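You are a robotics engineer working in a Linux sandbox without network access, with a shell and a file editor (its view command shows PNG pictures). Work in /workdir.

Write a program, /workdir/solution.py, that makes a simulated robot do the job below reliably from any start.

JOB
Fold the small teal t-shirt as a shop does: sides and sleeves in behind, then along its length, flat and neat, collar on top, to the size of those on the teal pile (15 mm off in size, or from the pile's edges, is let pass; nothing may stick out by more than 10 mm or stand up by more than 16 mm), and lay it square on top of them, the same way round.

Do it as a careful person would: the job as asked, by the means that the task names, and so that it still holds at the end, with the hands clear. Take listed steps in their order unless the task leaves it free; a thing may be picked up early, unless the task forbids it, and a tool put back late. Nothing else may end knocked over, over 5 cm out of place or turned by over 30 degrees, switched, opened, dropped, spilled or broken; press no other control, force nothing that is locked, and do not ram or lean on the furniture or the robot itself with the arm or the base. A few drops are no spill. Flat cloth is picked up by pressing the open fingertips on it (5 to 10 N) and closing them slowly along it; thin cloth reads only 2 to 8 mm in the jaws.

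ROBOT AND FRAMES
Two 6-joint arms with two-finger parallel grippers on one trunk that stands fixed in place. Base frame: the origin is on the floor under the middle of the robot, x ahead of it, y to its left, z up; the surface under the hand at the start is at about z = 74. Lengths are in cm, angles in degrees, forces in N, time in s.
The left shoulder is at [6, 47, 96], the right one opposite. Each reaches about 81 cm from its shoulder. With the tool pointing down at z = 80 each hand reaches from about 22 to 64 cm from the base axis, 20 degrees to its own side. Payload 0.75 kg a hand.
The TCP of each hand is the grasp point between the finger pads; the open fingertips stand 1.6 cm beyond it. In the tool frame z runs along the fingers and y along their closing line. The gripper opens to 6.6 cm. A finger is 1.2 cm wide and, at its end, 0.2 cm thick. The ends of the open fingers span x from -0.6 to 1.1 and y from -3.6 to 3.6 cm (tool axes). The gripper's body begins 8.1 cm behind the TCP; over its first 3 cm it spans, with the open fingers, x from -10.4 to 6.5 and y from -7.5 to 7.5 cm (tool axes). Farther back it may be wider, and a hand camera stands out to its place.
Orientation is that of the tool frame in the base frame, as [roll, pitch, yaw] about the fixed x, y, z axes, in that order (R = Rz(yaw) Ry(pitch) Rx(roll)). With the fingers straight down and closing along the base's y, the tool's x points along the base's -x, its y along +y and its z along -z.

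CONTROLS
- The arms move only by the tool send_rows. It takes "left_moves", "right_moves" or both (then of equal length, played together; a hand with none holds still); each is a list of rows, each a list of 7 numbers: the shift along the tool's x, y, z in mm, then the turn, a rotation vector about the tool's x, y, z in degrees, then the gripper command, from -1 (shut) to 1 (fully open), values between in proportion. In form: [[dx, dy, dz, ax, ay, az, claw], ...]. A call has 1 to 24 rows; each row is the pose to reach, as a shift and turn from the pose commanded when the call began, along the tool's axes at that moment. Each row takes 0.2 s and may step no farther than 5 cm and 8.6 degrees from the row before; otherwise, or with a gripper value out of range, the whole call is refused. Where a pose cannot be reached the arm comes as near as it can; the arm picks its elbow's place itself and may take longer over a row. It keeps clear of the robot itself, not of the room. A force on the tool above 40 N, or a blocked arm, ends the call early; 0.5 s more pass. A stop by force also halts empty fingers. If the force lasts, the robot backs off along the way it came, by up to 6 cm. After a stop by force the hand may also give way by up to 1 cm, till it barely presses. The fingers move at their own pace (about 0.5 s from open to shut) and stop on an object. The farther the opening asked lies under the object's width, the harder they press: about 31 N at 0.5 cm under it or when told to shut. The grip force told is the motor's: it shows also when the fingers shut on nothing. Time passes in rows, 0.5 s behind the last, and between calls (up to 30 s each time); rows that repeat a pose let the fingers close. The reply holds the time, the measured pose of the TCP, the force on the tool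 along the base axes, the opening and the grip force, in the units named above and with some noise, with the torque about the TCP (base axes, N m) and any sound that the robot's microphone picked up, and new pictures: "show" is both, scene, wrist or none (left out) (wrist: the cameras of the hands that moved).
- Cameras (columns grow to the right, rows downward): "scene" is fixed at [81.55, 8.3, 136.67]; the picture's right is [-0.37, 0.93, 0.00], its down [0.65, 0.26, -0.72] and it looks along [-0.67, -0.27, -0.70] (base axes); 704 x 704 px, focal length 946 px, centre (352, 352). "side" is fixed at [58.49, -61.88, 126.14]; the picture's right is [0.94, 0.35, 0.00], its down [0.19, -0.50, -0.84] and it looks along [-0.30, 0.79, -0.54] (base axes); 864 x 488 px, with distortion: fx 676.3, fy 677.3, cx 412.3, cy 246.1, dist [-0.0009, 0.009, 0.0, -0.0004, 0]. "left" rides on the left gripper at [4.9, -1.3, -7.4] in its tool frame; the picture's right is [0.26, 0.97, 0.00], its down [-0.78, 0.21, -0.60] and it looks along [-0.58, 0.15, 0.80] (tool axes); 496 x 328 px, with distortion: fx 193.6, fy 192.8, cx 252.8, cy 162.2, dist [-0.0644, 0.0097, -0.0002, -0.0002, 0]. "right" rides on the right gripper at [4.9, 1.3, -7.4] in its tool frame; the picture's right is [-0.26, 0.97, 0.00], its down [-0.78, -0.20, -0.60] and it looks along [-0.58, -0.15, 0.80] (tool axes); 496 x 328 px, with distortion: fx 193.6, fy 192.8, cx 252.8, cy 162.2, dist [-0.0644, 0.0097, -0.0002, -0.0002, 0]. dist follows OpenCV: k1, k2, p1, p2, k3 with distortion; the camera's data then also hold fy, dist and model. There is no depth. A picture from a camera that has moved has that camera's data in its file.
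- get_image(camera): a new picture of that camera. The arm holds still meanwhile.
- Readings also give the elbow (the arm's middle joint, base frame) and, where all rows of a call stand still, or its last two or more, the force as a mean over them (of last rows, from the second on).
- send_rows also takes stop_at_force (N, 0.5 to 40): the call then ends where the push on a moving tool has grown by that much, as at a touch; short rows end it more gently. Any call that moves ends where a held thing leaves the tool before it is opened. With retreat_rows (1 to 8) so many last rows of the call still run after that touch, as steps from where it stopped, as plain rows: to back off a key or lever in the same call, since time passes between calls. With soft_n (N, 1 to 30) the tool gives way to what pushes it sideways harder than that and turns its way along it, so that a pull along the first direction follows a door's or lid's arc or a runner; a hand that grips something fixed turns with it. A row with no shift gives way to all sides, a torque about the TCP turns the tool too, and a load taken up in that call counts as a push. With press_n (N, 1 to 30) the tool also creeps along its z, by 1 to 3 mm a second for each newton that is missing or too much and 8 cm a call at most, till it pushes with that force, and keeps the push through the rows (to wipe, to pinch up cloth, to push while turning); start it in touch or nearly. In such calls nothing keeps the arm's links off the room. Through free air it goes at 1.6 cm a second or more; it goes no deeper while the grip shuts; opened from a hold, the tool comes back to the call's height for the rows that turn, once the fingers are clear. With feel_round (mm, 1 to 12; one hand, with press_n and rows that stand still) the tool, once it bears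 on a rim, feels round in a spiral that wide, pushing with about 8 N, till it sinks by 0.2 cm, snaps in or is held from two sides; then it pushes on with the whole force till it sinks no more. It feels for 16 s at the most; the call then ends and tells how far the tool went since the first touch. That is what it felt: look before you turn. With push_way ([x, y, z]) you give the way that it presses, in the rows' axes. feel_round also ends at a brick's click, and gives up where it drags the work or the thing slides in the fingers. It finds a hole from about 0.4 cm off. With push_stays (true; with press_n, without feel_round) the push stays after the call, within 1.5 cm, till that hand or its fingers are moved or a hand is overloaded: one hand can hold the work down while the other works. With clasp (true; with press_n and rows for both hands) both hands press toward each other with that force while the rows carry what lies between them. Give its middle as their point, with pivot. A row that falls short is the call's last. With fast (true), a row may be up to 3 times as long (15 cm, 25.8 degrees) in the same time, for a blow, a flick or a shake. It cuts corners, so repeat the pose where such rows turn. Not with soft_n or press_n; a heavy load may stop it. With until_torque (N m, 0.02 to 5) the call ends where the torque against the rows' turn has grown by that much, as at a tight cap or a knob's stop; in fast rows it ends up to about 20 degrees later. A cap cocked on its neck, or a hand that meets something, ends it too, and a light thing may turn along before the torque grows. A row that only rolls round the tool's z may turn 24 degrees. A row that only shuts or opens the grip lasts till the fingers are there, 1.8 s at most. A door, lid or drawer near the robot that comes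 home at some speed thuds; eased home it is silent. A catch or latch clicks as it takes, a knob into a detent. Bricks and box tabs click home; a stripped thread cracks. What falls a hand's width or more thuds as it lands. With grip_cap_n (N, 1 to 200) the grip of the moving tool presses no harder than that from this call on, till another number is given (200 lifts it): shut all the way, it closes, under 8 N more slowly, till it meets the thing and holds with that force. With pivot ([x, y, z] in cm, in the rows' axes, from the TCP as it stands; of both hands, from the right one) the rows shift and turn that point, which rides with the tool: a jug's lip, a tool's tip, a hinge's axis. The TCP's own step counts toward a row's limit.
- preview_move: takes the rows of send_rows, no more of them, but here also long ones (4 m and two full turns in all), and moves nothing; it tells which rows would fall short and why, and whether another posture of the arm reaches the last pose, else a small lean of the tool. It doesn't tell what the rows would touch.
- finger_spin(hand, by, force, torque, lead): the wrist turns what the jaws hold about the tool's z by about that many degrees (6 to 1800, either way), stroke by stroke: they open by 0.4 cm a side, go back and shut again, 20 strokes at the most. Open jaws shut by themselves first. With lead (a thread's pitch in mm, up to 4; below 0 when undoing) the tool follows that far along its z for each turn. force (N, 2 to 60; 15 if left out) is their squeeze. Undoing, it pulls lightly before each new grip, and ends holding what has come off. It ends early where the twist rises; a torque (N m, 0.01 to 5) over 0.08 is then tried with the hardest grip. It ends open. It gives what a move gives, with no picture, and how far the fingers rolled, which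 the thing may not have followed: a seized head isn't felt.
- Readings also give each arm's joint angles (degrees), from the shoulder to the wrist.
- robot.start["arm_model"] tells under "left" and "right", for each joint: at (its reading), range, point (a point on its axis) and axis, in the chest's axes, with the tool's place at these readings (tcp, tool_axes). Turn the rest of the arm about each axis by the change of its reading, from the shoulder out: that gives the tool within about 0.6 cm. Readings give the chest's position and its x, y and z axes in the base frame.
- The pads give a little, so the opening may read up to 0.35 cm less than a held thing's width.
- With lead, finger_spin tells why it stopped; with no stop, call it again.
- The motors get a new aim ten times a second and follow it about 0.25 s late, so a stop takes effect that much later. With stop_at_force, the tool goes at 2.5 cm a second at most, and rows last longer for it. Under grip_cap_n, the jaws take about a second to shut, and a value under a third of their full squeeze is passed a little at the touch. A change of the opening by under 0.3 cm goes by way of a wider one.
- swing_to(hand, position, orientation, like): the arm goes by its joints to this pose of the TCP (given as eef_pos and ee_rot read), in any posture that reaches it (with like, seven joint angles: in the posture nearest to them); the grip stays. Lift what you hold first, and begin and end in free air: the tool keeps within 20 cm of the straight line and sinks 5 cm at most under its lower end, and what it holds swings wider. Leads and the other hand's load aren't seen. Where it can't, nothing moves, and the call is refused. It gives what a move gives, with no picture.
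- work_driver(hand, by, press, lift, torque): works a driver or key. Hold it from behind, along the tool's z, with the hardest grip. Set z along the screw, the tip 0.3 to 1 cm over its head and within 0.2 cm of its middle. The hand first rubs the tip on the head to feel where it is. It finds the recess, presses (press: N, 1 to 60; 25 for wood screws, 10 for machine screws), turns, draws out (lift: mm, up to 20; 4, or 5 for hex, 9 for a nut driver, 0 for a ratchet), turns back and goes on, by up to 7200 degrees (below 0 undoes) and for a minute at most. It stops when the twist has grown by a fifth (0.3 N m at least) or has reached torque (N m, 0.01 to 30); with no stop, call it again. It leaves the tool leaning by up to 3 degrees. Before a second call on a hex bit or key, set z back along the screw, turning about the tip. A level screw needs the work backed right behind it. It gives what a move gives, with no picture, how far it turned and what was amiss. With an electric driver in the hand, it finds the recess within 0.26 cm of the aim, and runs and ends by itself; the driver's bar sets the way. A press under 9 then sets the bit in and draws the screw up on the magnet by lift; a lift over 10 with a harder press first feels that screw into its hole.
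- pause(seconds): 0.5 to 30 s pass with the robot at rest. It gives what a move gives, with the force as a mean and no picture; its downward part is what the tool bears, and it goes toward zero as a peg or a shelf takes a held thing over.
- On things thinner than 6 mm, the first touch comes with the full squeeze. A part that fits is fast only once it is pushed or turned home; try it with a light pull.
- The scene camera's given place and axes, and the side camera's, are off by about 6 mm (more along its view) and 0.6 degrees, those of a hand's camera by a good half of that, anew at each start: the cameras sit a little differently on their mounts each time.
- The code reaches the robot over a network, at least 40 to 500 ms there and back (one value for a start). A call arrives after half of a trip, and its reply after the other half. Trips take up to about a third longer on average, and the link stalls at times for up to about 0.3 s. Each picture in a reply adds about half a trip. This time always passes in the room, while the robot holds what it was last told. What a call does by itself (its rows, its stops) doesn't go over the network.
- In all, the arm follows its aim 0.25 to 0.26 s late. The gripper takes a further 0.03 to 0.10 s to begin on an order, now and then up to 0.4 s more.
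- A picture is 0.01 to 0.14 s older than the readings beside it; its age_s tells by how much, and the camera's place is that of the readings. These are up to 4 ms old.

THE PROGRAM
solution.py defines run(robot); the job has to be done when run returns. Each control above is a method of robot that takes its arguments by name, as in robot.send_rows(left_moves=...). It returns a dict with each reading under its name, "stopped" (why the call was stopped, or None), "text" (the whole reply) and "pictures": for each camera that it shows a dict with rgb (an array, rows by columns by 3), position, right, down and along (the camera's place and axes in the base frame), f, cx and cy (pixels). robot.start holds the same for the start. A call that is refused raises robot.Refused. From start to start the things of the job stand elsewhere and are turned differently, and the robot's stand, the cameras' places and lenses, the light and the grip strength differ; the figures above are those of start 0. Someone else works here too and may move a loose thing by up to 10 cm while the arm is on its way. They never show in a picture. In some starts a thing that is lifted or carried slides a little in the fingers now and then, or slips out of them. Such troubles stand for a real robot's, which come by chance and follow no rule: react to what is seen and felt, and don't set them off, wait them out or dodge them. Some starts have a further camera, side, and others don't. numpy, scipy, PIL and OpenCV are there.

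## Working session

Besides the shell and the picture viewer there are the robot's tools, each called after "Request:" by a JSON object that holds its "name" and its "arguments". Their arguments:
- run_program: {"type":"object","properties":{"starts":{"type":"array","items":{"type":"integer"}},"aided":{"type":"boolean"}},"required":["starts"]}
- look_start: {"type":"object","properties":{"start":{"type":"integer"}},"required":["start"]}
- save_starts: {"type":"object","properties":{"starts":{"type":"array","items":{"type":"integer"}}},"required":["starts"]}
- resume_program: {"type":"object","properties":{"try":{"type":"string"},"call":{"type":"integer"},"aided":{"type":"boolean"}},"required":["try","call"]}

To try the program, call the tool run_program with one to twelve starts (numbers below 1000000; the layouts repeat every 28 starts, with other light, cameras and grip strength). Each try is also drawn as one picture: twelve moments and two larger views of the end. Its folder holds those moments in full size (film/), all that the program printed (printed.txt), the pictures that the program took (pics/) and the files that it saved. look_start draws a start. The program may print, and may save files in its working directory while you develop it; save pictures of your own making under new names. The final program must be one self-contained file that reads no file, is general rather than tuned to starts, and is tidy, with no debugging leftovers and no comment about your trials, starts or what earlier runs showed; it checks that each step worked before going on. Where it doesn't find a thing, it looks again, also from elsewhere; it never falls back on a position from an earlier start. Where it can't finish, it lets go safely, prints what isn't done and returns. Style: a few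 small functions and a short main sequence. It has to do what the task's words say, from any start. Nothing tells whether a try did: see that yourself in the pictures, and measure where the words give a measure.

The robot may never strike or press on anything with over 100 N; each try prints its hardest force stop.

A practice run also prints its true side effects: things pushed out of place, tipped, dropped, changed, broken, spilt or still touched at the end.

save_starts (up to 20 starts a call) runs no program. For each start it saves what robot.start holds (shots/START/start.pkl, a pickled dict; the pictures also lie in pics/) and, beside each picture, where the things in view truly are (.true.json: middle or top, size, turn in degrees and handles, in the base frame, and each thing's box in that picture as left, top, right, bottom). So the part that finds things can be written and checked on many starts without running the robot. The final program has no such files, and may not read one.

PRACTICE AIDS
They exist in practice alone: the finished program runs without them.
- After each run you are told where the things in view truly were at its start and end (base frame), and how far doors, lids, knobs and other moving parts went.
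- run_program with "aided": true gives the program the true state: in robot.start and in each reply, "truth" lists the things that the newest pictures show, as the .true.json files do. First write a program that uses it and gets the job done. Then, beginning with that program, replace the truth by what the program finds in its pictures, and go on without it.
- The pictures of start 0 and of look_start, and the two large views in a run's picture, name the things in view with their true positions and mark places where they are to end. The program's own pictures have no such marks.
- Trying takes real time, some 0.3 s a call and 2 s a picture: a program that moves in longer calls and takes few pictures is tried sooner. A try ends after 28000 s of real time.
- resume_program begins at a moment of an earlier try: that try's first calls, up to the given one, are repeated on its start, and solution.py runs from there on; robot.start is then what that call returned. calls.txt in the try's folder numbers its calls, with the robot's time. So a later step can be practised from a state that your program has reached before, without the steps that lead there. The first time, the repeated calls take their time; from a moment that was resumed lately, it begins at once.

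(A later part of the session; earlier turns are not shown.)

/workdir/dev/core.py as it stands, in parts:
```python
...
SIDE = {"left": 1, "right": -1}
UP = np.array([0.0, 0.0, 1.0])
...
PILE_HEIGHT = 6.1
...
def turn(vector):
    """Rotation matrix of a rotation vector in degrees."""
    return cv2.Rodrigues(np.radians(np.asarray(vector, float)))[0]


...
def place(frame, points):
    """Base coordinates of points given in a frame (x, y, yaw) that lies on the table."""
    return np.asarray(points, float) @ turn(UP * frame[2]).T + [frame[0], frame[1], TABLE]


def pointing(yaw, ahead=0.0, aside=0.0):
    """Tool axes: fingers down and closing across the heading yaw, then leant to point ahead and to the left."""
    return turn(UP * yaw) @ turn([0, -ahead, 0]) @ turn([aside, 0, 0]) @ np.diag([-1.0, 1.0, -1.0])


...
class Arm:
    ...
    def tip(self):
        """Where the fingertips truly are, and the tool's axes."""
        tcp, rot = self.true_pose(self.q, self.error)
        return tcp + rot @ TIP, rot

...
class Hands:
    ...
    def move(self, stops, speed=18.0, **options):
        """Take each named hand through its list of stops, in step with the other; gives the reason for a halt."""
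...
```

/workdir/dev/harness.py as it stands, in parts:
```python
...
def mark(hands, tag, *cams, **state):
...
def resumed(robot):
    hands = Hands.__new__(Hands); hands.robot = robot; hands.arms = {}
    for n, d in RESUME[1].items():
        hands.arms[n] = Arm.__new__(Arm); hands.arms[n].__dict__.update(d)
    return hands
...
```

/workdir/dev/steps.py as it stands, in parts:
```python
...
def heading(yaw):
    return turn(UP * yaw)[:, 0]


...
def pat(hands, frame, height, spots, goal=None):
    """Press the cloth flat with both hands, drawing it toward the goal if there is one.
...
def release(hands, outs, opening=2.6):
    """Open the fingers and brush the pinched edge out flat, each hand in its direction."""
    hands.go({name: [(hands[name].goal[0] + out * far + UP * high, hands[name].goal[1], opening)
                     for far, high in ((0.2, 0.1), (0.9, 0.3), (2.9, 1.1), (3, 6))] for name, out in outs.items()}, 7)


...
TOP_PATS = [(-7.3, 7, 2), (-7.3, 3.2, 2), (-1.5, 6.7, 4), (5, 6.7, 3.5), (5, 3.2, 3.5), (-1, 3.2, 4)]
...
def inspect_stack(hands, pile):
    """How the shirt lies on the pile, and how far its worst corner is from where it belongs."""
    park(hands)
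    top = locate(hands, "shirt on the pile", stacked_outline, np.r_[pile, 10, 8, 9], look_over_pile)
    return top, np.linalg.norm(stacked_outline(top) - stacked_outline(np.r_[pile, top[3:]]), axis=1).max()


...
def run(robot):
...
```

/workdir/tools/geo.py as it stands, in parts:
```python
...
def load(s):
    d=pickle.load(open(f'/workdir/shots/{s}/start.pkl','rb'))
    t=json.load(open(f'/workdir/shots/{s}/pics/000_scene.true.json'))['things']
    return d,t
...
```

```bash
cd /workdir && python tools/skew.py 024 700,707,709,713,720,723 ready,hung,placed,patted; cat tools/hem.py | head -30
```

```text
700 packet [ 37.6  11.6 173.7   9.4   8.5   9. ] pile [ 42.1 -16.5  24.2]
   ready          L[-11.1  20.1  26. ] R[ -6.8 -25.4  19.8] neck[-18.8  -0.7   0.2] mid[-9.5 -0.1  1.1] hem[-18.9   5.6   0.4][-19.4  -3.2   0.3]
   hung           L[12.6  6.  28.2] R[12.5 -6.  28.9] neck[13.8 -1.9 10.9] mid[12.3 -0.1 21.3] hem[10.4  6.6 12.3][11.4 -5.9 12.2]
   placed         L[-5.8  6.1  7. ] R[-6.2 -5.9  8.4] neck[ 9.7 -1.4  5.6] mid[0.1 0.1 7.6] hem[5.4 9.3 7.4][ 7.4 -5.9  6.7]
   patted         L[-1.2  3.7 10.6] R[-1.  -3.4 10.9] neck[10.  -1.3  5.3] mid[-0.2  0.1  7.2] hem[6.1 8.9 6.1][ 7.7 -6.1  6.5]
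707 packet [ 37.4  11.2 177.7   9.6   8.8   8.7] pile [ 38.8 -18.   13.5]
   ready          L[-9.8 20.8 25.8] R[-10.5 -25.5  20. ] neck[-18.2  -0.3   0.2] mid[-9.  -0.3  1.1] hem[-18.8   3.4   0.5][-17.7  -3.4   0.5]
   hung           L[12.3  6.  27.6] R[12.4 -6.1 28.5] neck[13.8 -1.4 10.8] mid[12.2 -0.4 21.2] hem[11.3  4.9 11.2][10.2 -5.9 13. ]
   placed         L[-6.   5.9  7.6] R[-6.2 -5.9  8.2] neck[ 9.5 -0.3  6.3] mid[ 0.1 -0.1  7.6] hem[7.8 7.3 6.6][ 5.9 -6.2  7.2]
   patted         L[-1.   3.6 10.7] R[-1.3 -3.3 11.2] neck[ 9.6 -0.7  6.3] mid[-0.3 -0.3  7.1] hem[8.  7.2 6.5][ 5.7 -7.2  6.4]
709 packet [ 37.6  11.4 179.5   9.2   9.    9.1] pile [ 37.3 -16.   13.2]
   ready          L[-8.9 20.7 26.2] R[-13.2 -25.8  20.1] neck[-18.7  -0.6   0.2] mid[-9.3 -0.3  1.1] hem[-18.1   3.3   0.6][-18.4  -2.9   0.4]
   hung           L[12.4  5.8 28. ] R[12.6 -6.2 28.7] neck[11.6 -1.8 11.5] mid[11.4 -0.5 21.6] hem[ 9.2  4.4 12.4][10.2 -4.7 13.1]
   placed         L[-6.1  5.8  8.4] R[-6.3 -5.8  8.1] neck[8.  0.1 6.3] mid[-1.1  0.2  7.5] hem[6.7 7.7 6.1][ 5.9 -4.9  6.9]
   patted         L[-1.1  3.5 11. ] R[-1.3 -3.2 11.2] neck[8.4 0.  6.3] mid[-1.4  0.3  7.1] hem[7.  7.8 5.8][ 6.6 -5.2  6.6]
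713 packet [ 37.3  10.8 174.8   9.7   8.4   8.8] pile [ 39.1 -17.1  24.2]
   ready          L[-10.9  21.5  26.4] R[ -9.5 -25.1  20. ] neck[-17.   -0.2   0.2] mid[-8.4 -0.   1.1] hem[-18.7   3.3   0.2][-19.6  -3.3   0.2]
   hung           L[12.5  6.  27.7] R[12.5 -6.3 28.5] neck[13.5 -1.5 12.1] mid[12.5 -0.5 21.6] hem[10.9  4.  11.6][11.7 -5.1 11.3]
   placed         L[-6.1  5.8  8.2] R[-6.2 -5.8  8.2] neck[ 8.7 -0.1  7.3] mid[-0.4  0.3  7.5] hem[8.6 6.4 7.3][ 8.9 -4.   6.8]
   patted         L[-1.1  3.5 11.1] R[-1.6 -3.1 11.1] neck[ 8.8 -0.   6.6] mid[-0.8  0.3  7.1] hem[8.9 6.9 7.1][ 9.  -3.8  6.6]
720 packet [ 37.3  10.9 176.2   9.5   8.7   9. ] pile [ 34.6 -18.3 -13.6]
   ready          L[-10.2  21.   25.9] R[-15.1 -25.5  19.9] neck[-18.4  -0.4   0.2] mid[-9.3 -0.4  1.1] hem[-19.    3.6   0.5][-19.6  -3.1   0.6]
   hung           L[12.2  5.8 27.5] R[12.4 -6.1 28.7] neck[13.5 -1.5 11.3] mid[11.6 -1.  21.6] hem[11.   2.5 12.1][ 9.6 -6.3 12.1]
   placed         L[-6.   5.9  8.1] R[-6.1 -5.8  8.3] neck[ 8.2 -0.   6.3] mid[-1.1 -0.2  7.5] hem[6.1 5.  6.7][ 6.9 -6.6  6.1]
   patted         L[-1.1  3.5 12. ] R[-1.3 -3.4 11.4] neck[ 8.6 -0.6  6.3] mid[-1.4 -0.4  7.1] hem[6.5 5.  6.6][ 6.7 -6.9  5.4]
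723 packet [ 37.8  10.9 177.4   9.6   8.6   9.2] pile [ 33.8 -17.9  -5.1]
   ready          L[-10.4  21.2  26.1] R[-15.9 -25.5  20.1] neck[-18.2  -0.3   0.2] mid[-9.1 -0.5  1.1] hem[-18.9   3.4   0.5][-19.1  -3.6   0.6]
   hung           L[12.1  5.9 27. ] R[12.1 -6.2 28.2] neck[13.3 -1.1 10.4] mid[11.7 -1.1 20.8] hem[10.3  2.1 11.3][10.1 -6.2 11.9]
   placed         L[-5.2  6.1  7.5] R[-6.4 -5.7  8.4] neck[ 9.4 -0.3  6.3] mid[-0.3 -0.6  7.4] hem[7.6 4.  6.7][ 7.  -6.8  6.6]
   patted         L[-0.9  3.3 12.1] R[-1.3 -3.4 11.5] neck[8.5 1.3 6.3] mid[-1.4 -0.5  7.1] hem[7.2 4.2 6.8][ 7.4 -7.2  6.5]
"""hem.py RUN starts: inner fingertip relative to the true hem corner at each hem pinch of the side folds"""
import sys,pickle,numpy as np
sys.path[:0]=['/workdir/dev']
import core as C
np.set_printoptions(precision=2,suppress=True,linewidth=200)
rows={'left':[],'right':[]}
for s in sys.argv[2].split(','):
    d=f'/workdir/runs/{sys.argv[1]}_start{s}' if '_' not in s else '/workdir/runs/'+s.replace('_','_start')
    log=pickle.load(open(d+'/log.pkl','rb')); truth=None
    for l in log:
        if l[0]=='call' and l[3].get('truth'): truth=l[3]['truth']
        if l[0]=='state':
            if l[1]=='fit side1': break
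            if l[1].startswith(('pressed','pinched')):
                n=l[1].split()[1]; a=C.Arm.__new__(C.Arm); a.__dict__.update(l[3][n]); tip,rot=a.tip()
                if tip[0]>40: continue
                t=[x for x in truth if 'neck' in x][0]; side=-C.SIDE[n]; c=np.array(t['own_corners'][(side+1)//2]); o=np.array(t['own_corners'][(1-side)//2])
                if l[1].startswith('pressed'):
                    y=rot[:,1]*np.sign(rot[1,1])*side; inner=tip-y*a.gap/2; pre=((inner-c)*[1,-side,1],np.degrees(np.arcsin(-y[2])),np.degrees(np.arccos(-rot[2,2])),o,inner)
                else: rows[n].append(f'{s:>6s} {n} inner(u,in,z) {pre[0]} dip {pre[1]:.1f} lean {pre[2]:.0f} gap {a.gap:.2f} tip moved {((tip-pre[4])*[1,-side,1])[:2]} far corner moved {((o-pre[3])*[1,-side,1])[:2]}')
for n in rows: print('\n'.join(rows[n]))
```

```bash
cd /workdir && for f in e5 e6 e7 e8 e9 e10 e11; do echo "== $f"; grep -E '^def |"""|^VAR|^#' dev/old/$f.py | cut -c1-220; done; cat dev/v25.py | head -40; cat dev/v22.py | cut -c1-250
```

```text
== e5
# grips for the left side: (u, v of the finger that stays), direction to the other finger (deg from +u toward outside), span
def fold_side(hands, frame, s, P):
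def fold_length(hands, x, P):
def packet_outline(x):
def transfer(hands, x, pile, P):
VAR = {1: {}, 3: dict(hem="diag", slv="diag", tb=4, tg=3), 8: dict(hem="along2", slv="along", lg=3.2, tb=3, tg=4), 10: dict(hem="alongw", slv="seam", lg=2.0),
def experiment(robot):
== e6
VAR = {1: {}, 3: dict(dip=0), 8: dict(dip=5), 10: dict(hem="small", slv="cuff"), 12: dict(hem="big", slv="big"), 26: dict(hem="up", slv="mid"), 2: dict(hem="diag", slv="sq"),
def experiment(robot):
== e7
def fold_length(hands, x):
def packet_outline(x):
def transfer(hands, x, pile):
VAR = {1: {}, 3: dict(sb=0.7, hb=1.3, hu=2.0, tb=5), 8: dict(sb=1.4, lb=1.2, tb=3), 10: dict(su=28.2, lb=2.6, tlean=30), 12: dict(hb=1.3, hu=2.6, lb=1.2, tb=5, tlean=40), 26: dict(su=25.7, lin=3, tb=3),
def experiment(robot):
== e8
def fold_length(hands, x):
def packet_outline(x):
def tow_path(start, yaw, pile):
    """Places and headings of the point about which the packet turns."""
def transfer(hands, x, pile):
def experiment(robot):
== e9
def transfer(hands, x, pile):
def experiment(robot):
== e10
def packet_outline(x):
def push(hands, frame, goal, spot, opening=4, force=3):
def transfer(hands, x, pile):
def experiment(robot):
== e11
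def packet_outline(x):
def drag(hands, frames, contacts, force, speed=6):
    """Press the fingertips down and take them along with the frames. A contact is a stop given in the frame."""
def arc_frames(start, goal, shares):
    """Frames on the circular way from start to goal."""
def shove(hands, pile, goal):
def flip(hands, x, pile):
def experiment(robot):
_inspect = inspect_stack
def inspect_stack(hands, pile):
    top, off = _inspect(hands, pile)
    return top + [0.5, -1.5, -6, 0, 0, 0], 2.2
W = dict(cfold=9.9, hfold=9.2); D = dict(hdip=4.5); B = dict(qz=0.6, qv=9.2); T = dict(qalong=[4, -4.5])
VAR = {27: {**W, **D}, 15: {**W, **D, **B}, 24: {**D}, 20: {**D, **B}, 4: {**W, **D, **T}, 22: {**W, **D, **B},
       13: {**W, **D}, 12: {**W, **T, "hdip": 6}, 11: {**B, "hdip": 6}, 19: {**W, "hdip": 6}, 23: {**W, **B, "hdip": 6}, 7: {**W, "hdip": 3.5, "hb": 1.9}}
```

```bash
cd /workdir && NOFIT=1 python tools/show.py tmp/a.png 4 420 024 707,709,713,723 'hung:left' 'hung:right' 'placed:left' 'patted:right'
```

```text
(no output)
```

View /workdir/tmp/a.png

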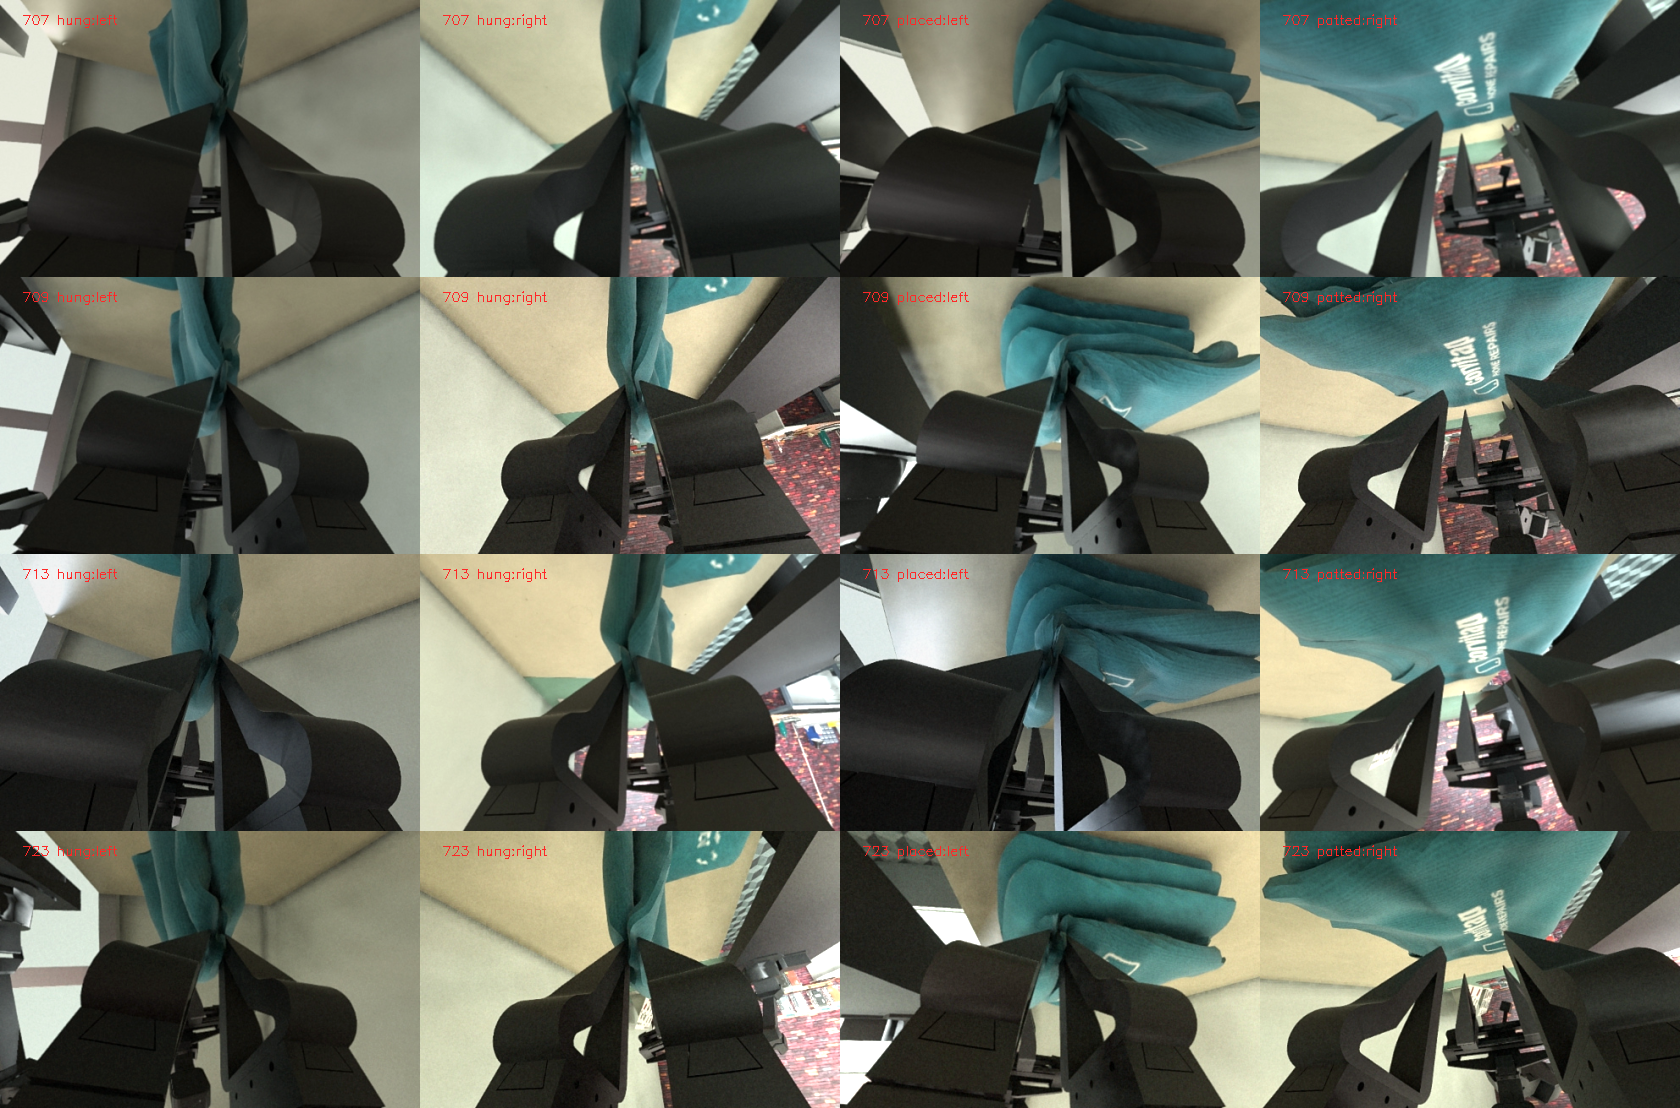

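```bash
cd /workdir && cat tools/build.py; grep -nE "ready|pinched|hung|placed|poured|patted|ov stack|fit stack" runs/024_start707/notes.txt | cut -c1-170 | tail -14; sed -n 232,250p runs/024_start707/calls.txt | cut -c1-150; cat tools/stackfit.py | head -30; cat tools/tops.py
```

```text
"""build.py parts(comma, in dev/) [RUN_START tag] [k=v ...]: writes solution.py, with the program's state at that tag for resume_program."""
import sys,pickle,base64
args=[a for a in sys.argv[2:] if '=' not in a]; kv=[a for a in sys.argv[2:] if '=' in a]
src=''.join(open(f'/workdir/dev/{p}.py').read() for p in ['core','steps','harness']+sys.argv[1].split(','))
if args:
    log=pickle.load(open('/workdir/runs/'+args[0].replace('_','_start',1)+'/log.pkl','rb'))
    st=[l for l in log if l[0]=='state' and l[1]==args[1]][-1]
    src+=f'\nRESUME = pickle.loads(base64.b64decode({base64.b64encode(pickle.dumps((st[1],st[3],st[4])))!r}))\n'; print('resume at call',st[2]+len(open('/workdir/runs/'+args[0].replace('_','_start',1)+'/calls.txt').readlines())-sum(l[0]=='call' for l in log))
src+=f'\nP.update({", ".join(kv)})\n'
open('/workdir/solution.py','w').write(src)
60:[128 1073s] pinched right t 185.8 l [27.84, 4.8, 74.7] err [1.65, -1.56, -0.3] gap 0.27 Fz 7.4 r [27.8, -5.84, 74.93] err [1.73, 1.29, -0.07] gap 0.29 Fz 7.3
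92:[186 2204s] ready t 301.6 l [38.0, 32.0, 99.84] err [0.0, -0.0, -0.16] gap 6.55 Fz 0.3 r [35.44, -14.28, 94.02] err [0.14, 0.04, -0.21] gap 6.58 Fz 0.4
97:[194 2358s] pinched left t 313.6 l [43.85, 17.19, 74.98] err [-1.79, 0.18, -0.62] gap 0.64 Fz 8.3 r [44.97, 4.77, 82.09] err [-0.22, 0.09, 0.09] gap 6.58 Fz 3.1
103:[201 2581s] pinched right t 322.2 l [43.76, 17.21, 74.98] err [-1.88, 0.2, -0.62] gap 0.64 Fz 8.9 r [43.88, 5.02, 75.04] err [-1.31, 0.34, -0.56] gap 0.6 Fz 7.4
105:[207 2946s] hung t 331.0 l [49.28, -9.25, 101.62] err [-0.23, -0.04, -0.48] gap 0.6 Fz 1.2 r [52.2, -20.99, 102.54] err [-0.11, -0.13, 0.44] gap 0.58 Fz -6.0
107:[212 3188s] placed t 336.7 l [31.55, -13.58, 81.57] err [0.37, 0.03, -0.33] gap 0.6 Fz 4.5 r [34.14, -25.11, 82.21] err [0.15, 0.17, 0.31] gap 0.58 Fz 5.2
110:[214 3255s] poured t 339.2 l [27.69, -14.2, 86.58] err [-0.57, 0.11, -1.32] gap 3.5 Fz -5.9 r [30.95, -26.02, 87.67] err [-0.12, -0.04, -0.23] gap 3.48 Fz -5.7
130:[239 4003s] patted t 369.6 l [36.99, -14.69, 84.65] err [-0.05, 0.39, -1.25] gap 4.0 Fz -6.2 r [38.25, -21.51, 85.19] err [-0.28, -0.21, -0.71] gap 3.98 Fz -7.3
133:[240 4005s] ov stack t 373.2 l [38.03, 32.2, 100.23] err [0.03, 0.2, 0.23] gap 6.6 Fz -4.7 r [37.86, -31.92, 100.17] err [-0.14, 0.08, 0.17] gap 6.58 Fz -2.6
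134:[248 4016s] fit stack [39.11, -18.07, 9.21, 10.16, 8.23, 9.88] [0.84] guess [40.31, -17.58, 13.53] start [39.31, -18.58, 10.53]
135:[248 4016s] fit stack t 385.9 l [38.06, 32.18, 100.53] err [0.06, 0.18, 0.53] gap 6.6 Fz -1.7 r [35.55, -14.9, 94.06] err [-0.06, 0.01, -0.17] gap 6.58 Fz -1.5
143:[254 4089s] ov stack t 399.1 l [38.13, 32.13, 100.03] err [0.13, 0.13, 0.03] gap 6.6 Fz 0.4 r [38.12, -32.13, 100.65] err [0.12, -0.13, 0.65] gap 6.58 Fz -3.2
144:[262 4101s] fit stack [39.52, -17.76, 11.14, 10.28, 8.24, 9.83] [0.85] guess [40.31, -17.58, 13.53] start [39.31, -17.58, 10.53]
145:[262 4101s] fit stack t 411.7 l [38.01, 32.19, 100.05] err [0.01, 0.19, 0.05] gap 6.6 Fz 0.0 r [35.64, -14.99, 94.08] err [0.03, -0.08, -0.15] gap 6.58 Fz 0.9
232 363.0 s send_rows
233 364.4 s send_rows
234 364.5 s get_image
235 366.1 s send_rows
236 368.1 s send_rows
237 369.6 s send_rows
238 369.6 s get_image
239 369.8 s get_image
240 373.2 s send_rows
241 377.4 s send_rows
242 377.5 s get_image
243 380.5 s send_rows
244 380.6 s get_image
245 382.6 s send_rows
246 382.6 s get_image
247 385.9 s send_rows
248 385.9 s get_image
249 390.0 s send_rows
250 391.8 s send_rows
import sys,numpy as np
sys.path[:0]=['/workdir/dev','/workdir/tools']
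import core as C
from show import loadrun
np.set_printoptions(precision=1,suppress=True,linewidth=200,floatmode='fixed')
def shape(x):
    L,w0,w1=x[3:]
    return C.place(x,C.mirrored([(-L,w0,7),(L-2.1,w1,7.7),(L-1.2,6.4,7.7),(L,5,7.3),(L-1.3,2.2,7.3)]))
def extents(views,pile,z=7.0):
    s=np.arange(-14,14.01,0.1); g=np.stack(np.meshgrid(s,s,[z],indexing='ij'),-1)[:,:,0]
    seen=np.array([v.cloth(C.place(pile,g)) for v in views]); m=(seen.max(0)>0)&(seen.min(0)>=0)
    import cv2
    m=cv2.morphologyEx(m.astype(np.uint8),cv2.MORPH_OPEN,np.ones((3,3)))>0
    p=g[m]; return np.r_[-p[:,0].min()-9.95,p[:,0].max()-9.95,p[:,1].max()-9,-p[:,1].min()-9]
if __name__=='__main__':
  for s in sys.argv[2].split(','):
    try: V,S,F,log=loadrun(f'/workdir/runs/{sys.argv[1]}_start{s}' if '_' not in s else '/workdir/runs/'+s.replace('_','_start')); v=V['ov stack']
    except Exception: continue
    p=S['ready'][3]['pile'][:3]
    x,share=C.fit_outline(v,shape,np.r_[p,10,8,8.7],[5,5,10,2.5,2.5,2.5],(24,16,8,3))
    print(s,len(v),C.turn(-C.UP*p[2])@(x[:3]-p),2*x[3:],round(share,2),'beyond fold,collar,left,right',extents(v,p))
"""per start: fits and top_z at the stages"""
import sys,re
for s in sys.argv[2].split(','):
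    L=open(f'/workdir/runs/{sys.argv[1]}_start{s}/notes.txt').read().split('\n'); out=[]
    for i,l in enumerate(L):
        m=re.match(r'\[\d+ \d+s\] fit (side1|packet) \[(.*?)\] \[(.*?)\]',l)
        if m: out.append(m[1]+' '+' '.join('%.1f'%float(v) for v in m[2].split(',')[3:])+' ('+m[3]+')')
        m=re.match(r'\[\d+ \d+s\] (fit side1|fit packet|table|ironed|poured|patup|done) t',l)
        if m and 'truth' in L[i+1]: z=float(L[i+1].split()[-1]); out.append(m[1].replace('fit side1','z').replace('fit packet','z')+' %.1f'%(z-(80.1 if z>80.5 else 74)))
    print(s,' '.join(out))
```

```bash
cd /workdir && cat > dev/r1.py <<'EOF'
def report(hands, pile, tag):
    mark(hands, tag, "left", "side")
    loc = lambda p: np.round((np.array(p) - [pile[0], pile[1], 74]) @ turn(UP * pile[2]), 1).tolist()
    t = [x for x in hands.robot.truth if "neck" in x]
    if t:
        t = t[0]
        _print(tag, "L", loc(hands["left"].tip()[0]), "R", loc(hands["right"].tip()[0]), "neck", loc(t["neck"]), "hem", loc(t["own_corners"][0]), loc(t["own_corners"][1]), "top", round(t["top_z"] - 80.1, 1))
def _run(robot):
    hands = resumed(robot)
    packet, pile = np.array(P["packet"]), np.array(P["pile"])
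    edge = np.r_[place(packet, (0.3 - packet[3], 0, 0))[:2], packet[2] - 180]
    def stop(side, frame, along, height, pitch=0, span=6, roll=0, yaw=0):
        f = pile if frame == "p" else edge
        rot = turn(UP * (f[2] + yaw * side)) @ turn([0, -pitch, 0]) @ pointing(-90 * side, 30 + roll)
        if frame == "p":
            return place(pile, (along + 3.5, span * side, PILE_HEIGHT + height + P.get("dz", 0) * side)), rot, 0
        return place(edge, (along - 3.5, span * side, height)), rot, 0
    for i, (speed, points) in enumerate(P["way"]):
        hands.move({n: [stop(s, *p) for p in points] for n, s in SIDE.items()}, speed)
        if i: report(hands, pile, f"s{i}")
    release(hands, {name: -heading(pile[2]) for name in SIDE}, 3.5)
    report(hands, pile, "poured")
    if P.get("pat"): pat(hands, pile, PILE_HEIGHT + 1.8, TOP_PATS); report(hands, pile, "patted")
    top, off = inspect_stack(hands, pile)
    _print("top", np.round(turn(-UP * pile[2]) @ (top[:3] - pile), 1), np.round(2 * top[3:], 1))
EOF
cat > tools/res.py <<'EOF'
"""res.py part RUN_START tag k=v...: build with packet and pile of that try"""
import sys,pickle,subprocess
log=pickle.load(open('/workdir/runs/'+sys.argv[2].replace('_','_start',1)+'/log.pkl','rb'))
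r=[l for l in log if l[0]=='state' and l[1]=='ready'][-1][4]
subprocess.run(['python','/workdir/tools/build.py']+sys.argv[1:]+[f"packet={r['x'].tolist()}",f"pile={r['pile'].tolist()}"])
EOF
python tools/res.py r1 024_707 'pinched right' "way=[(10,[('e',-1,3),('e',-6,8)]),(10,[('e',-10,15),('e',-10,25),('p',10,22)]),(8,[('p',9.5,11.8)]),(7,[('p',3,10,8)]),(7,[('p',-4,6,8)]),(7,[('p',-8,3.5,8),('p',-9.85,1.8,8)])]"
```

```text
resume at call 201
```

Request:
{"name": "resume_program", "arguments": {"try": "024_start707", "call": 201, "aided": true}}

```text
start 707: the program ran to its end; ended at 372 s after 37 calls; force stops 0; side effects: tee pile was pushed out of place; picture: runs/028_start707/film.png
truly, at the start (base frame, cm): small teal t-shirt middle [44.9, -7.0, 74.2], its own corners (two of the hem, then the upper outer ends) [[24.9, -22.8, 74.2], [23.9, 7.4, 74.3], [54.2, 16.4, 74.3], [55.8, -29.6, 74.3]], the middle of its top edge [62.9, -6.4, 74.2], 100% lying open; folded teal t-shirt middle [40.0, -40.5, 79.1], turned -106.0 degrees; folded teal t-shirt middle [39.2, -40.4, 77.0], turned -105.0 degrees; folded teal t-shirt middle [39.6, -41.1, 75.0], turned -108.0 degrees
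truly, at the end (base frame, cm): small teal t-shirt middle [38.6, -18.0, 81.4], its own corners (two of the hem, then the upper outer ends) [[45.6, -8.9, 80.9], [46.4, -22.6, 81.0], [42.1, -12.9, 80.9], [42.8, -22.0, 83.2]], the middle of its top edge [48.0, -15.7, 80.3], 28% lying open; folded teal t-shirt middle [40.2, -17.3, 79.1], turned -76.0 degrees; folded teal t-shirt middle [39.5, -17.0, 77.0], turned -75.0 degrees; folded teal t-shirt middle [40.2, -17.1, 75.0], turned -76.0 degrees
s1 L [13.4, 6.0, 27.8] R [13.3, -6.1, 28.6] neck [15.0, -1.3, 10.9] hem [12.0, 4.9, 11.3] [11.5, -5.6, 13.1] top 24.8
s2 L [13.1, 5.8, 17.5] R [13.1, -5.9, 18.0] neck [14.3, -0.8, 0.7] hem [13.1, 5.8, 0.9] [11.3, -5.4, 5.4] top 14.2
s3 L [6.4, 5.8, 15.6] R [6.5, -6.1, 15.6] neck [14.4, -0.3, 1.2] hem [13.3, 5.7, 1.2] [11.3, -5.4, 5.4] top 11.8
s4 L [-0.6, 5.8, 12.3] R [-0.5, -5.9, 12.1] neck [12.4, 0.9, 4.7] hem [11.8, 7.0, 5.3] [9.8, -5.4, 6.4] top 8.1
s5 L [-6.0, 5.9, 8.4] R [-6.2, -5.9, 8.1] neck [9.4, 0.5, 6.4] hem [8.8, 7.4, 6.9] [6.5, -5.9, 7.1] top 4.5
poured L [-9.5, 6.1, 13.5] R [-9.5, -6.0, 13.7] neck [9.5, 0.0, 6.3] hem [8.8, 7.2, 6.9] [6.3, -6.3, 7.0] top 3.7
top [ 0.8  0.1 -0.1] [19.8 15.9 19.9]
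```

```bash
ls /workdir/runs | tail -1
```

```text
028_start707
```

```bash
cd /workdir && ls runs/028_start707/pics | head -30; sed -n 1,60p tools/show.py; ls runs/028_start707/film
```

```text
237_right.json
237_right.png
241_left.json
241_left.png
242_side.json
242_side.png
244_left.json
244_left.png
245_side.json
245_side.png
248_left.json
248_left.png
249_side.json
249_side.png
251_left.json
251_left.png
252_side.json
252_side.png
254_left.json
254_left.png
255_side.json
255_side.png
257_left.json
257_left.png
258_side.json
258_side.png
261_right.json
261_right.png
263_right.json
263_right.png
"""show.py out cols width RUNPREFIX starts(comma) items...   item: ov:TAG (top-down mosaic) | TAG:cam[@x0,y0,x1,y1] | TAG:fix@x,y,z,r (best fixed camera, cropped round a point)"""
import sys,pickle,glob,json,os,numpy as np,cv2
sys.path[:0]=['/workdir/dev','/workdir/tools']
import core as C
from geo import proj,grid
def loadrun(d):
    log=pickle.load(open(d+'/log.pkl','rb')); st=[l for l in log if l[0]=='state'][-1][3]; arms={}
    for n in st: arms[n]=C.Arm.__new__(C.Arm); arms[n].__dict__.update(st[n])
    V={}; tag='start'; S={}; gaps={n:6.6 for n in arms}; n=0; start={}
    for l in log:
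        if l[0]=='mark':
            tag=l[1]
            while tag in start: tag+='+'
            start[tag]=n
        if l[0]=='call':
            n+=1
            if 'clock' in l[3]: gaps={h:l[3][h+'_finger_gap'] for h in arms}
        if l[0]=='state': S[tag]=(start[tag],l[2],l[3],l[4])
        if l[0]=='view': a=arms[l[1]]; a.q=l[3]; a.gap=gaps[l[1]]; V.setdefault(tag,[]).append(C.View(a,l[2] if l[2]['rgb'].ndim==3 else {**l[2],'rgb':cv2.imdecode(l[2]['rgb'],1)}))
    calls=[l for l in log if l[0]=='call']; F={}
    for cam in ('side','scene'):
        idx=[i+1 for i,l in enumerate(calls) if l[1]=='get_image' and l[2]['camera']==cam]; files=sorted(glob.glob(f'{d}/pics/*_{cam}.png'))[-len(idx):]
        for f,i in zip(files,idx):
            for t,s in S.items():
                if s[0]<i<=s[1]: F.setdefault(t,{})[cam]=f
    return V,S,F,log
def mosaic(views,x=(20,72),y=(-27,27),k=8,z=74.5,f=np.zeros(3)):
    X,Y=np.meshgrid(np.arange(x[1],x[0],-1/k),np.arange(y[1],y[0],-1/k),indexing='ij'); P=C.place(f,np.stack([X,Y,X*0+z-74],-1)); acc=0; W=1e-9
    for v in views:
        uv=v.pixels(P).astype(np.float32); ok=cv2.distanceTransform(np.pad(~np.isnan(v.red),1).astype(np.uint8),cv2.DIST_L2,3)[1:-1,1:-1].clip(0,15)
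        pos,_=v.camera(); w=cv2.remap(ok,uv[...,0],uv[...,1],cv2.INTER_LINEAR)*((pos[2]-z)/np.linalg.norm(P-pos,axis=-1))**30
        acc=acc+w[...,None]*cv2.remap(v.picture['rgb'],uv[...,0],uv[...,1],cv2.INTER_CUBIC); W=W+w
    return grid((acc/W[...,None]).astype(np.uint8),x,y,k)
if __name__=='__main__':
    out,cols,w,pre,starts=sys.argv[1],int(sys.argv[2]),int(sys.argv[3]),sys.argv[4],sys.argv[5]; ims=[]
    for s in starts.split(','):
        V,S,F,log=loadrun(f'/workdir/runs/{pre}_start{s}' if '_' not in s else '/workdir/runs/'+s.replace('_','_start'))
        for it in sys.argv[6:]:
            it,_,arg=it.partition('@'); arg=list(map(float,arg.split(','))) if arg else None; a,b=it.split(':')
            try:
                if a=='ov':
                    arg=arg or [20,72,-27,27,74.3]; k=w/(arg[3]-arg[2]); im=np.ascontiguousarray(mosaic(V[b],arg[0:2],arg[2:4],k,arg[4]))
                    st=S.get('fit'+b[2:],[0,0,0,{}])[3]; o=st.get('outline', C.place(st['fit'],C.mirrored(C.HALF_SHIRT)) if len(st.get('fit',''))==3 else None)
                    if o is not None and 'NOFIT' not in os.environ:
                        for p in C.along_outline(o,C.point_counts(o)//2+1)[0]: cv2.circle(im,(int((arg[3]-p[1])*k),int((arg[1]-p[0])*k)),1,(255,0,255),-1)
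                elif a=='fr':
                    st=S.get('fit'+b[2:],[0,0,0,{}])[3]; f=S['ready'][3]['pile'] if 'stack' in b else st.get('x',np.array([26.5,0,0])); arg=arg or [-14,14,-14,14,7.3 if 'stack' in b else 1]; k=w/(arg[3]-arg[2])
                    im=np.ascontiguousarray(mosaic(V[b],arg[0:2],arg[2:4],k,74+arg[4],f))
                    if 'stack' in b: cv2.rectangle(im,(int((arg[3]-9)*k),int((arg[1]-9.95)*k)),(int((arg[3]+9)*k),int((arg[1]+9.95)*k)),(255,0,255),1)
                elif b in('left','right'):
                    im=[v for v in V[a] if v.arm.name==b][0].picture['rgb']
                    if arg: c=list(map(int,arg)); im=im[c[1]:c[3],c[0]:c[2]]
                else:
                    best=None
                    for cam,f in F[a].items():
                        if b not in('fix',cam): continue
                        c=json.load(open(f[:-3]+'json')); im=cv2.imread(f)[...,::-1]; sc=0
                        if arg:
                            u=proj(c,np.array(arg[:3])); r=arg[3]*c['f']/np.linalg.norm(np.array(arg[:3])-c['position']); M=np.array([[w/2/r,0,w/2-u[0]*w/2/r],[0,w/2/r,w*.375-u[1]*w/2/r]])
                            im=cv2.warpAffine(np.ascontiguousarray(im),M,(w,int(w*.75)),flags=cv2.INTER_CUBIC); g=im.astype(float); sc=((g[...,1:].mean(-1)-g[...,0])/(g.sum(-1)+25)>0.09).mean()
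00_0s.png
01_21s.png
02_47s.png
03_67s.png
04_92s.png
05_111s.png
06_143s.png
07_168s.png
08_215s.png
09_256s.png
10_318s.png
11_372s.png
```

```bash
cd /workdir && NOFIT=1 python tools/show.py tmp/a.png 3 500 028 707 's1:side@52,-15,93,16' 's2:side@52,-15,83,16' 's3:side@49,-15,82,16' 's4:side@45,-16,82,16' 's5:side@40,-17,82,16' 'poured:side@40,-17,82,16'
```

```text
(no output)
```

View /workdir/tmp/a.png

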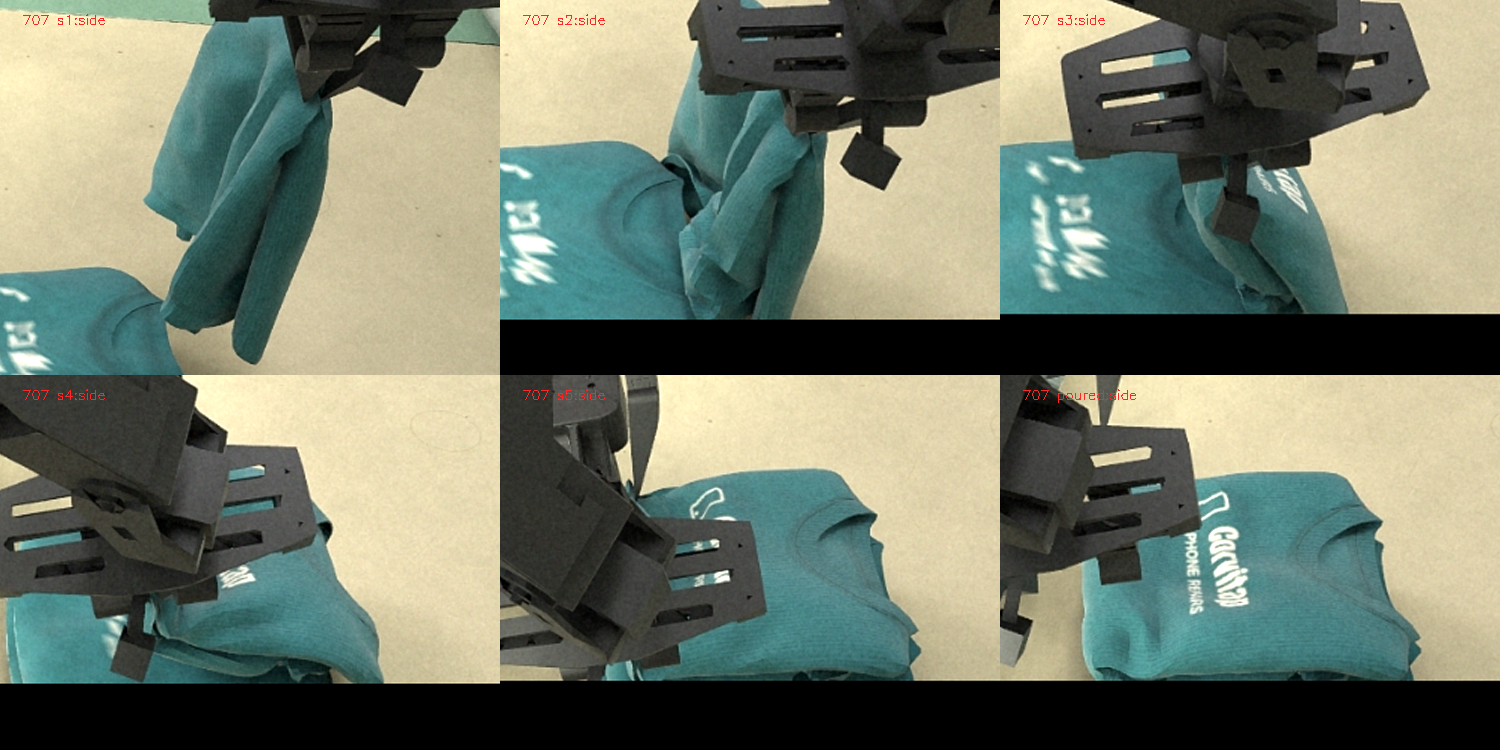

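```bash
cd /workdir && python tools/res.py r1 024_707 'pinched right' "way=[(10,[('e',-1,3),('e',-6,8)]),(10,[('e',-9,12)]),(10,[('e',-10,15)]),(10,[('e',-10,25),('p',5,23)]),(8,[('p',5,23,0,6.7)]*3),(8,[('p',5,23,0,6,0,20)]*3),(8,[('p',5,23,0,6,0,-20)]*3),(8,[('p',5,23,25,6,0,0)]*3),(8,[('p',5,23,-25,6,0,0)]*3),(8,[('p',5,23,0,6,12,0)]*3),(8,[('p',5,23,0,6,-12,0)]*3),(8,[('p',9,22),('p',8,17.8)]),(8,[('p',6,15.8)]),(8,[('p',1,12.8)]),(7,[('p',-4,8.2,8)]),(7,[('p',-8,4.3,8),('p',-9.85,1.8,8)])]"
```

```text
resume at call 201
```

Request:
{"name": "resume_program", "arguments": {"try": "024_start707", "call": 201, "aided": true}}

```text
start 707: the program ran to its end; ended at 390 s after 66 calls; force stops 0; side effects: tee pile was pushed out of place; picture: runs/029_start707/film.png
truly, at the start (base frame, cm): small teal t-shirt middle [44.9, -7.0, 74.2], its own corners (two of the hem, then the upper outer ends) [[24.9, -22.8, 74.2], [23.9, 7.4, 74.3], [54.2, 16.4, 74.3], [55.8, -29.6, 74.3]], the middle of its top edge [62.9, -6.4, 74.2], 100% lying open; folded teal t-shirt middle [40.0, -40.5, 79.1], turned -106.0 degrees; folded teal t-shirt middle [39.2, -40.4, 77.0], turned -105.0 degrees; folded teal t-shirt middle [39.6, -41.1, 75.0], turned -108.0 degrees
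truly, at the end (base frame, cm): small teal t-shirt middle [39.1, -17.9, 81.3], its own corners (two of the hem, then the upper outer ends) [[45.0, -6.0, 80.2], [46.7, -23.5, 80.7], [44.2, -14.6, 80.6], [44.5, -20.7, 82.1]], the middle of its top edge [48.9, -15.5, 80.3], 31% lying open; folded teal t-shirt middle [40.2, -17.3, 79.1], turned -76.0 degrees; folded teal t-shirt middle [39.5, -17.0, 77.0], turned -75.0 degrees; folded teal t-shirt middle [40.2, -17.1, 75.0], turned -76.0 degrees
s1 L [3.7, 35.7, 12.3] R [0.8, 23.7, 12.4] neck [-5.2, 32.4, 0.2] hem [-4.6, 36.4, 0.5] [-5.9, 29.5, 0.4] top 8.3
s2 L [2.8, 35.8, 15.3] R [-0.1, 24.1, 15.6] neck [-2.8, 31.3, 0.2] hem [-2.2, 35.8, 0.5] [-3.5, 28.2, 0.7] top 11.4
s3 L [8.1, 6.1, 29.7] R [8.2, -6.2, 29.8] neck [9.3, -0.7, 12.4] hem [7.0, 5.5, 13.1] [6.5, -5.6, 14.1] top 25.9
s4 L [8.2, 6.5, 29.0] R [8.4, -6.4, 29.2] neck [8.9, -0.3, 11.8] hem [6.8, 6.0, 12.5] [6.5, -5.7, 13.5] top 25.2
s5 L [8.5, 6.2, 28.9] R [8.6, -6.2, 28.8] neck [10.1, -0.2, 11.5] hem [6.8, 5.6, 12.5] [6.9, -5.1, 13.1] top 25.0
s6 L [8.6, 5.9, 29.0] R [8.5, -6.2, 29.2] neck [9.8, -0.4, 11.5] hem [7.9, 5.8, 12.3] [7.5, -6.4, 13.3] top 25.2
s7 L [8.3, 6.2, 29.0] R [8.4, -5.9, 29.1] neck [10.8, 0.2, 11.5] hem [9.3, 7.4, 12.2] [8.4, -5.8, 13.0] top 24.9
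s8 L [8.7, 6.1, 29.3] R [8.6, -5.8, 29.2] neck [10.4, 0.6, 11.4] hem [6.4, 6.6, 12.9] [6.6, -5.8, 13.5] top 25.2
s9 L [8.5, 6.0, 28.5] R [8.5, -6.0, 28.7] neck [11.8, 0.1, 11.0] hem [8.4, 6.5, 11.7] [7.3, -5.8, 13.0] top 24.7
s10 L [8.5, 6.1, 29.3] R [8.5, -6.0, 29.6] neck [10.9, -0.3, 11.7] hem [8.8, 7.0, 12.2] [7.5, -8.0, 13.7] top 25.3
s11 L [11.5, 6.2, 23.6] R [11.5, -6.0, 23.5] neck [13.3, 0.5, 5.7] hem [11.1, 7.7, 6.5] [9.7, -6.9, 7.7] top 19.5
s12 L [9.4, 6.0, 21.9] R [9.5, -6.1, 21.9] neck [11.9, 0.4, 4.1] hem [10.7, 8.0, 5.3] [9.2, -6.6, 6.6] top 17.9
s13 L [4.5, 6.1, 18.9] R [4.5, -6.0, 19.0] neck [11.9, 0.4, 3.1] hem [10.1, 8.4, 4.6] [8.9, -6.7, 6.4] top 14.9
s14 L [-0.6, 6.1, 13.8] R [-0.4, -5.8, 14.4] neck [12.2, 0.5, 3.4] hem [10.2, 8.7, 4.8] [8.6, -6.6, 6.2] top 10.2
s15 L [-6.0, 6.0, 8.1] R [-6.1, -5.9, 8.2] neck [10.4, 0.1, 6.3] hem [8.8, 10.1, 6.3] [6.5, -7.1, 6.7] top 4.3
poured L [-9.6, 6.1, 13.4] R [-9.4, -6.0, 13.7] neck [10.4, 0.0, 6.3] hem [8.9, 10.2, 6.2] [6.4, -7.2, 6.7] top 3.5
top [ 1.1  0.2 -1.4] [20.4 15.6 22. ]
```

```bash
ls /workdir/runs | tail -1
```

```text
029_start707
```

```bash
cd /workdir && sed -i 's/mark(hands, tag, "left", "side")/mark(hands, tag, "side")/' dev/r1.py && python tools/res.py r1 024_707 'pinched right' "way=[(10,[('e',-1,3),('e',-6,8),('e',-9,12)]),(22,[('e',-10,16),('e',-10,24),('p',8.5,18.5),('p',6,15.8),('p',1,12.8),('p',-4,8.2,8),('p',-8,4.3,8),('p',-9.85,1.8,8)])]"
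```

```text
resume at call 201
```

Request:
{"name": "resume_program", "arguments": {"try": "024_start707", "call": 201, "aided": true}}

```text
start 707: the program ran to its end; ended at 363 s after 22 calls; force stops 0; side effects: tee pile was pushed out of place; picture: runs/030_start707/film.png
truly, at the start (base frame, cm): small teal t-shirt middle [44.9, -7.0, 74.2], its own corners (two of the hem, then the upper outer ends) [[24.9, -22.8, 74.2], [23.9, 7.4, 74.3], [54.2, 16.4, 74.3], [55.8, -29.6, 74.3]], the middle of its top edge [62.9, -6.4, 74.2], 100% lying open; folded teal t-shirt middle [40.0, -40.5, 79.1], turned -106.0 degrees; folded teal t-shirt middle [39.2, -40.4, 77.0], turned -105.0 degrees; folded teal t-shirt middle [39.6, -41.1, 75.0], turned -108.0 degrees
truly, at the end (base frame, cm): small teal t-shirt middle [38.2, -18.0, 81.4], its own corners (two of the hem, then the upper outer ends) [[44.3, -8.2, 80.5], [45.5, -21.6, 81.9], [42.3, -13.5, 80.6], [42.8, -21.9, 82.9]], the middle of its top edge [48.0, -15.9, 80.3], 29% lying open; folded teal t-shirt middle [40.2, -17.3, 79.1], turned -76.0 degrees; folded teal t-shirt middle [39.5, -17.0, 77.0], turned -75.0 degrees; folded teal t-shirt middle [40.2, -17.1, 75.0], turned -76.0 degrees
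s1 L [-6.8, 6.3, 8.2] R [-6.1, -5.9, 8.5] neck [9.3, 0.6, 6.3] hem [7.6, 8.2, 6.5] [5.8, -4.7, 7.9] top 4.6
poured L [-9.5, 6.3, 13.2] R [-9.5, -6.1, 13.8] neck [9.5, -0.2, 6.3] hem [7.7, 8.2, 6.5] [5.7, -5.1, 7.9] top 3.5
top [ 0.3  0.2 -0.9] [20.2 16.  20.5]
```

```bash
cd /workdir && python tools/res.py r1 024_707 'pinched right' "way=[(10,[('e',-1,3),('e',-6,8),('e',-9,12)]),(22,[('e',-10,16),('e',-10,24),('p',5,23)]),(8,[('p',5,23)]*10),(8,[('p',5,23)]*20),(8,[('p',6,17.8),('p',4,15.8)]),(8,[('p',0,13)]),(7,[('p',-4.5,9,8)]),(7,[('p',-8.3,4.5,8),('p',-9.85,1.8,8)])]"
```

```text
resume at call 201
```

Request:
{"name": "resume_program", "arguments": {"try": "024_start707", "call": 201, "aided": true}}

```text
start 707: the program ran to its end; ended at 376 s after 34 calls; force stops 0; side effects: tee pile was pushed out of place; picture: runs/031_start707/film.png
truly, at the start (base frame, cm): small teal t-shirt middle [44.9, -7.0, 74.2], its own corners (two of the hem, then the upper outer ends) [[24.9, -22.8, 74.2], [23.9, 7.4, 74.3], [54.2, 16.4, 74.3], [55.8, -29.6, 74.3]], the middle of its top edge [62.9, -6.4, 74.2], 100% lying open; folded teal t-shirt middle [40.0, -40.5, 79.1], turned -106.0 degrees; folded teal t-shirt middle [39.2, -40.4, 77.0], turned -105.0 degrees; folded teal t-shirt middle [39.6, -41.1, 75.0], turned -108.0 degrees
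truly, at the end (base frame, cm): small teal t-shirt middle [38.1, -18.3, 81.5], its own corners (two of the hem, then the upper outer ends) [[43.7, -7.9, 81.4], [45.6, -22.1, 80.8], [42.9, -14.6, 80.6], [43.4, -21.9, 83.3]], the middle of its top edge [47.1, -16.8, 80.3], 29% lying open; folded teal t-shirt middle [40.2, -17.3, 79.1], turned -76.0 degrees; folded teal t-shirt middle [39.5, -17.0, 77.0], turned -75.0 degrees; folded teal t-shirt middle [40.2, -17.1, 75.0], turned -76.0 degrees
s1 L [7.9, 6.3, 28.6] R [8.4, -6.0, 29.6] neck [9.5, -1.4, 11.8] hem [6.8, 5.6, 12.3] [6.8, -6.1, 14.0] top 25.7
s2 L [8.5, 5.9, 29.2] R [8.5, -6.0, 29.0] neck [10.2, -0.1, 11.7] hem [6.8, 6.4, 12.8] [7.1, -5.3, 13.3] top 25.2
s3 L [8.4, 5.9, 29.1] R [8.6, -6.0, 28.7] neck [10.4, 0.1, 11.6] hem [6.7, 6.4, 12.8] [7.2, -5.3, 13.1] top 24.9
s4 L [7.6, 5.9, 21.9] R [7.6, -6.2, 21.8] neck [9.3, -0.6, 6.3] hem [9.1, 7.0, 6.3] [7.9, -5.3, 6.6] top 18.0
s5 L [3.7, 5.9, 19.3] R [3.5, -5.9, 19.1] neck [8.8, -0.6, 6.2] hem [8.9, 7.3, 6.6] [7.4, -5.2, 6.4] top 15.2
s6 L [-1.2, 6.1, 14.6] R [-1.0, -5.9, 15.2] neck [8.9, -0.5, 6.3] hem [8.1, 7.8, 7.2] [6.3, -4.9, 6.6] top 11.3
s7 L [-6.3, 5.9, 8.3] R [-6.2, -5.8, 8.2] neck [8.6, -0.4, 6.5] hem [7.1, 8.6, 7.3] [5.7, -5.3, 6.8] top 4.6
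poured L [-9.3, 6.0, 13.5] R [-9.4, -5.9, 13.8] neck [8.4, -0.8, 6.3] hem [7.2, 8.6, 7.4] [5.7, -5.6, 6.8] top 4.0
top [ 0.1  0.3 -1.6] [20.3 16.5 21. ]
```

```bash
ls /workdir/runs | tail -1
```

```text
031_start707
```

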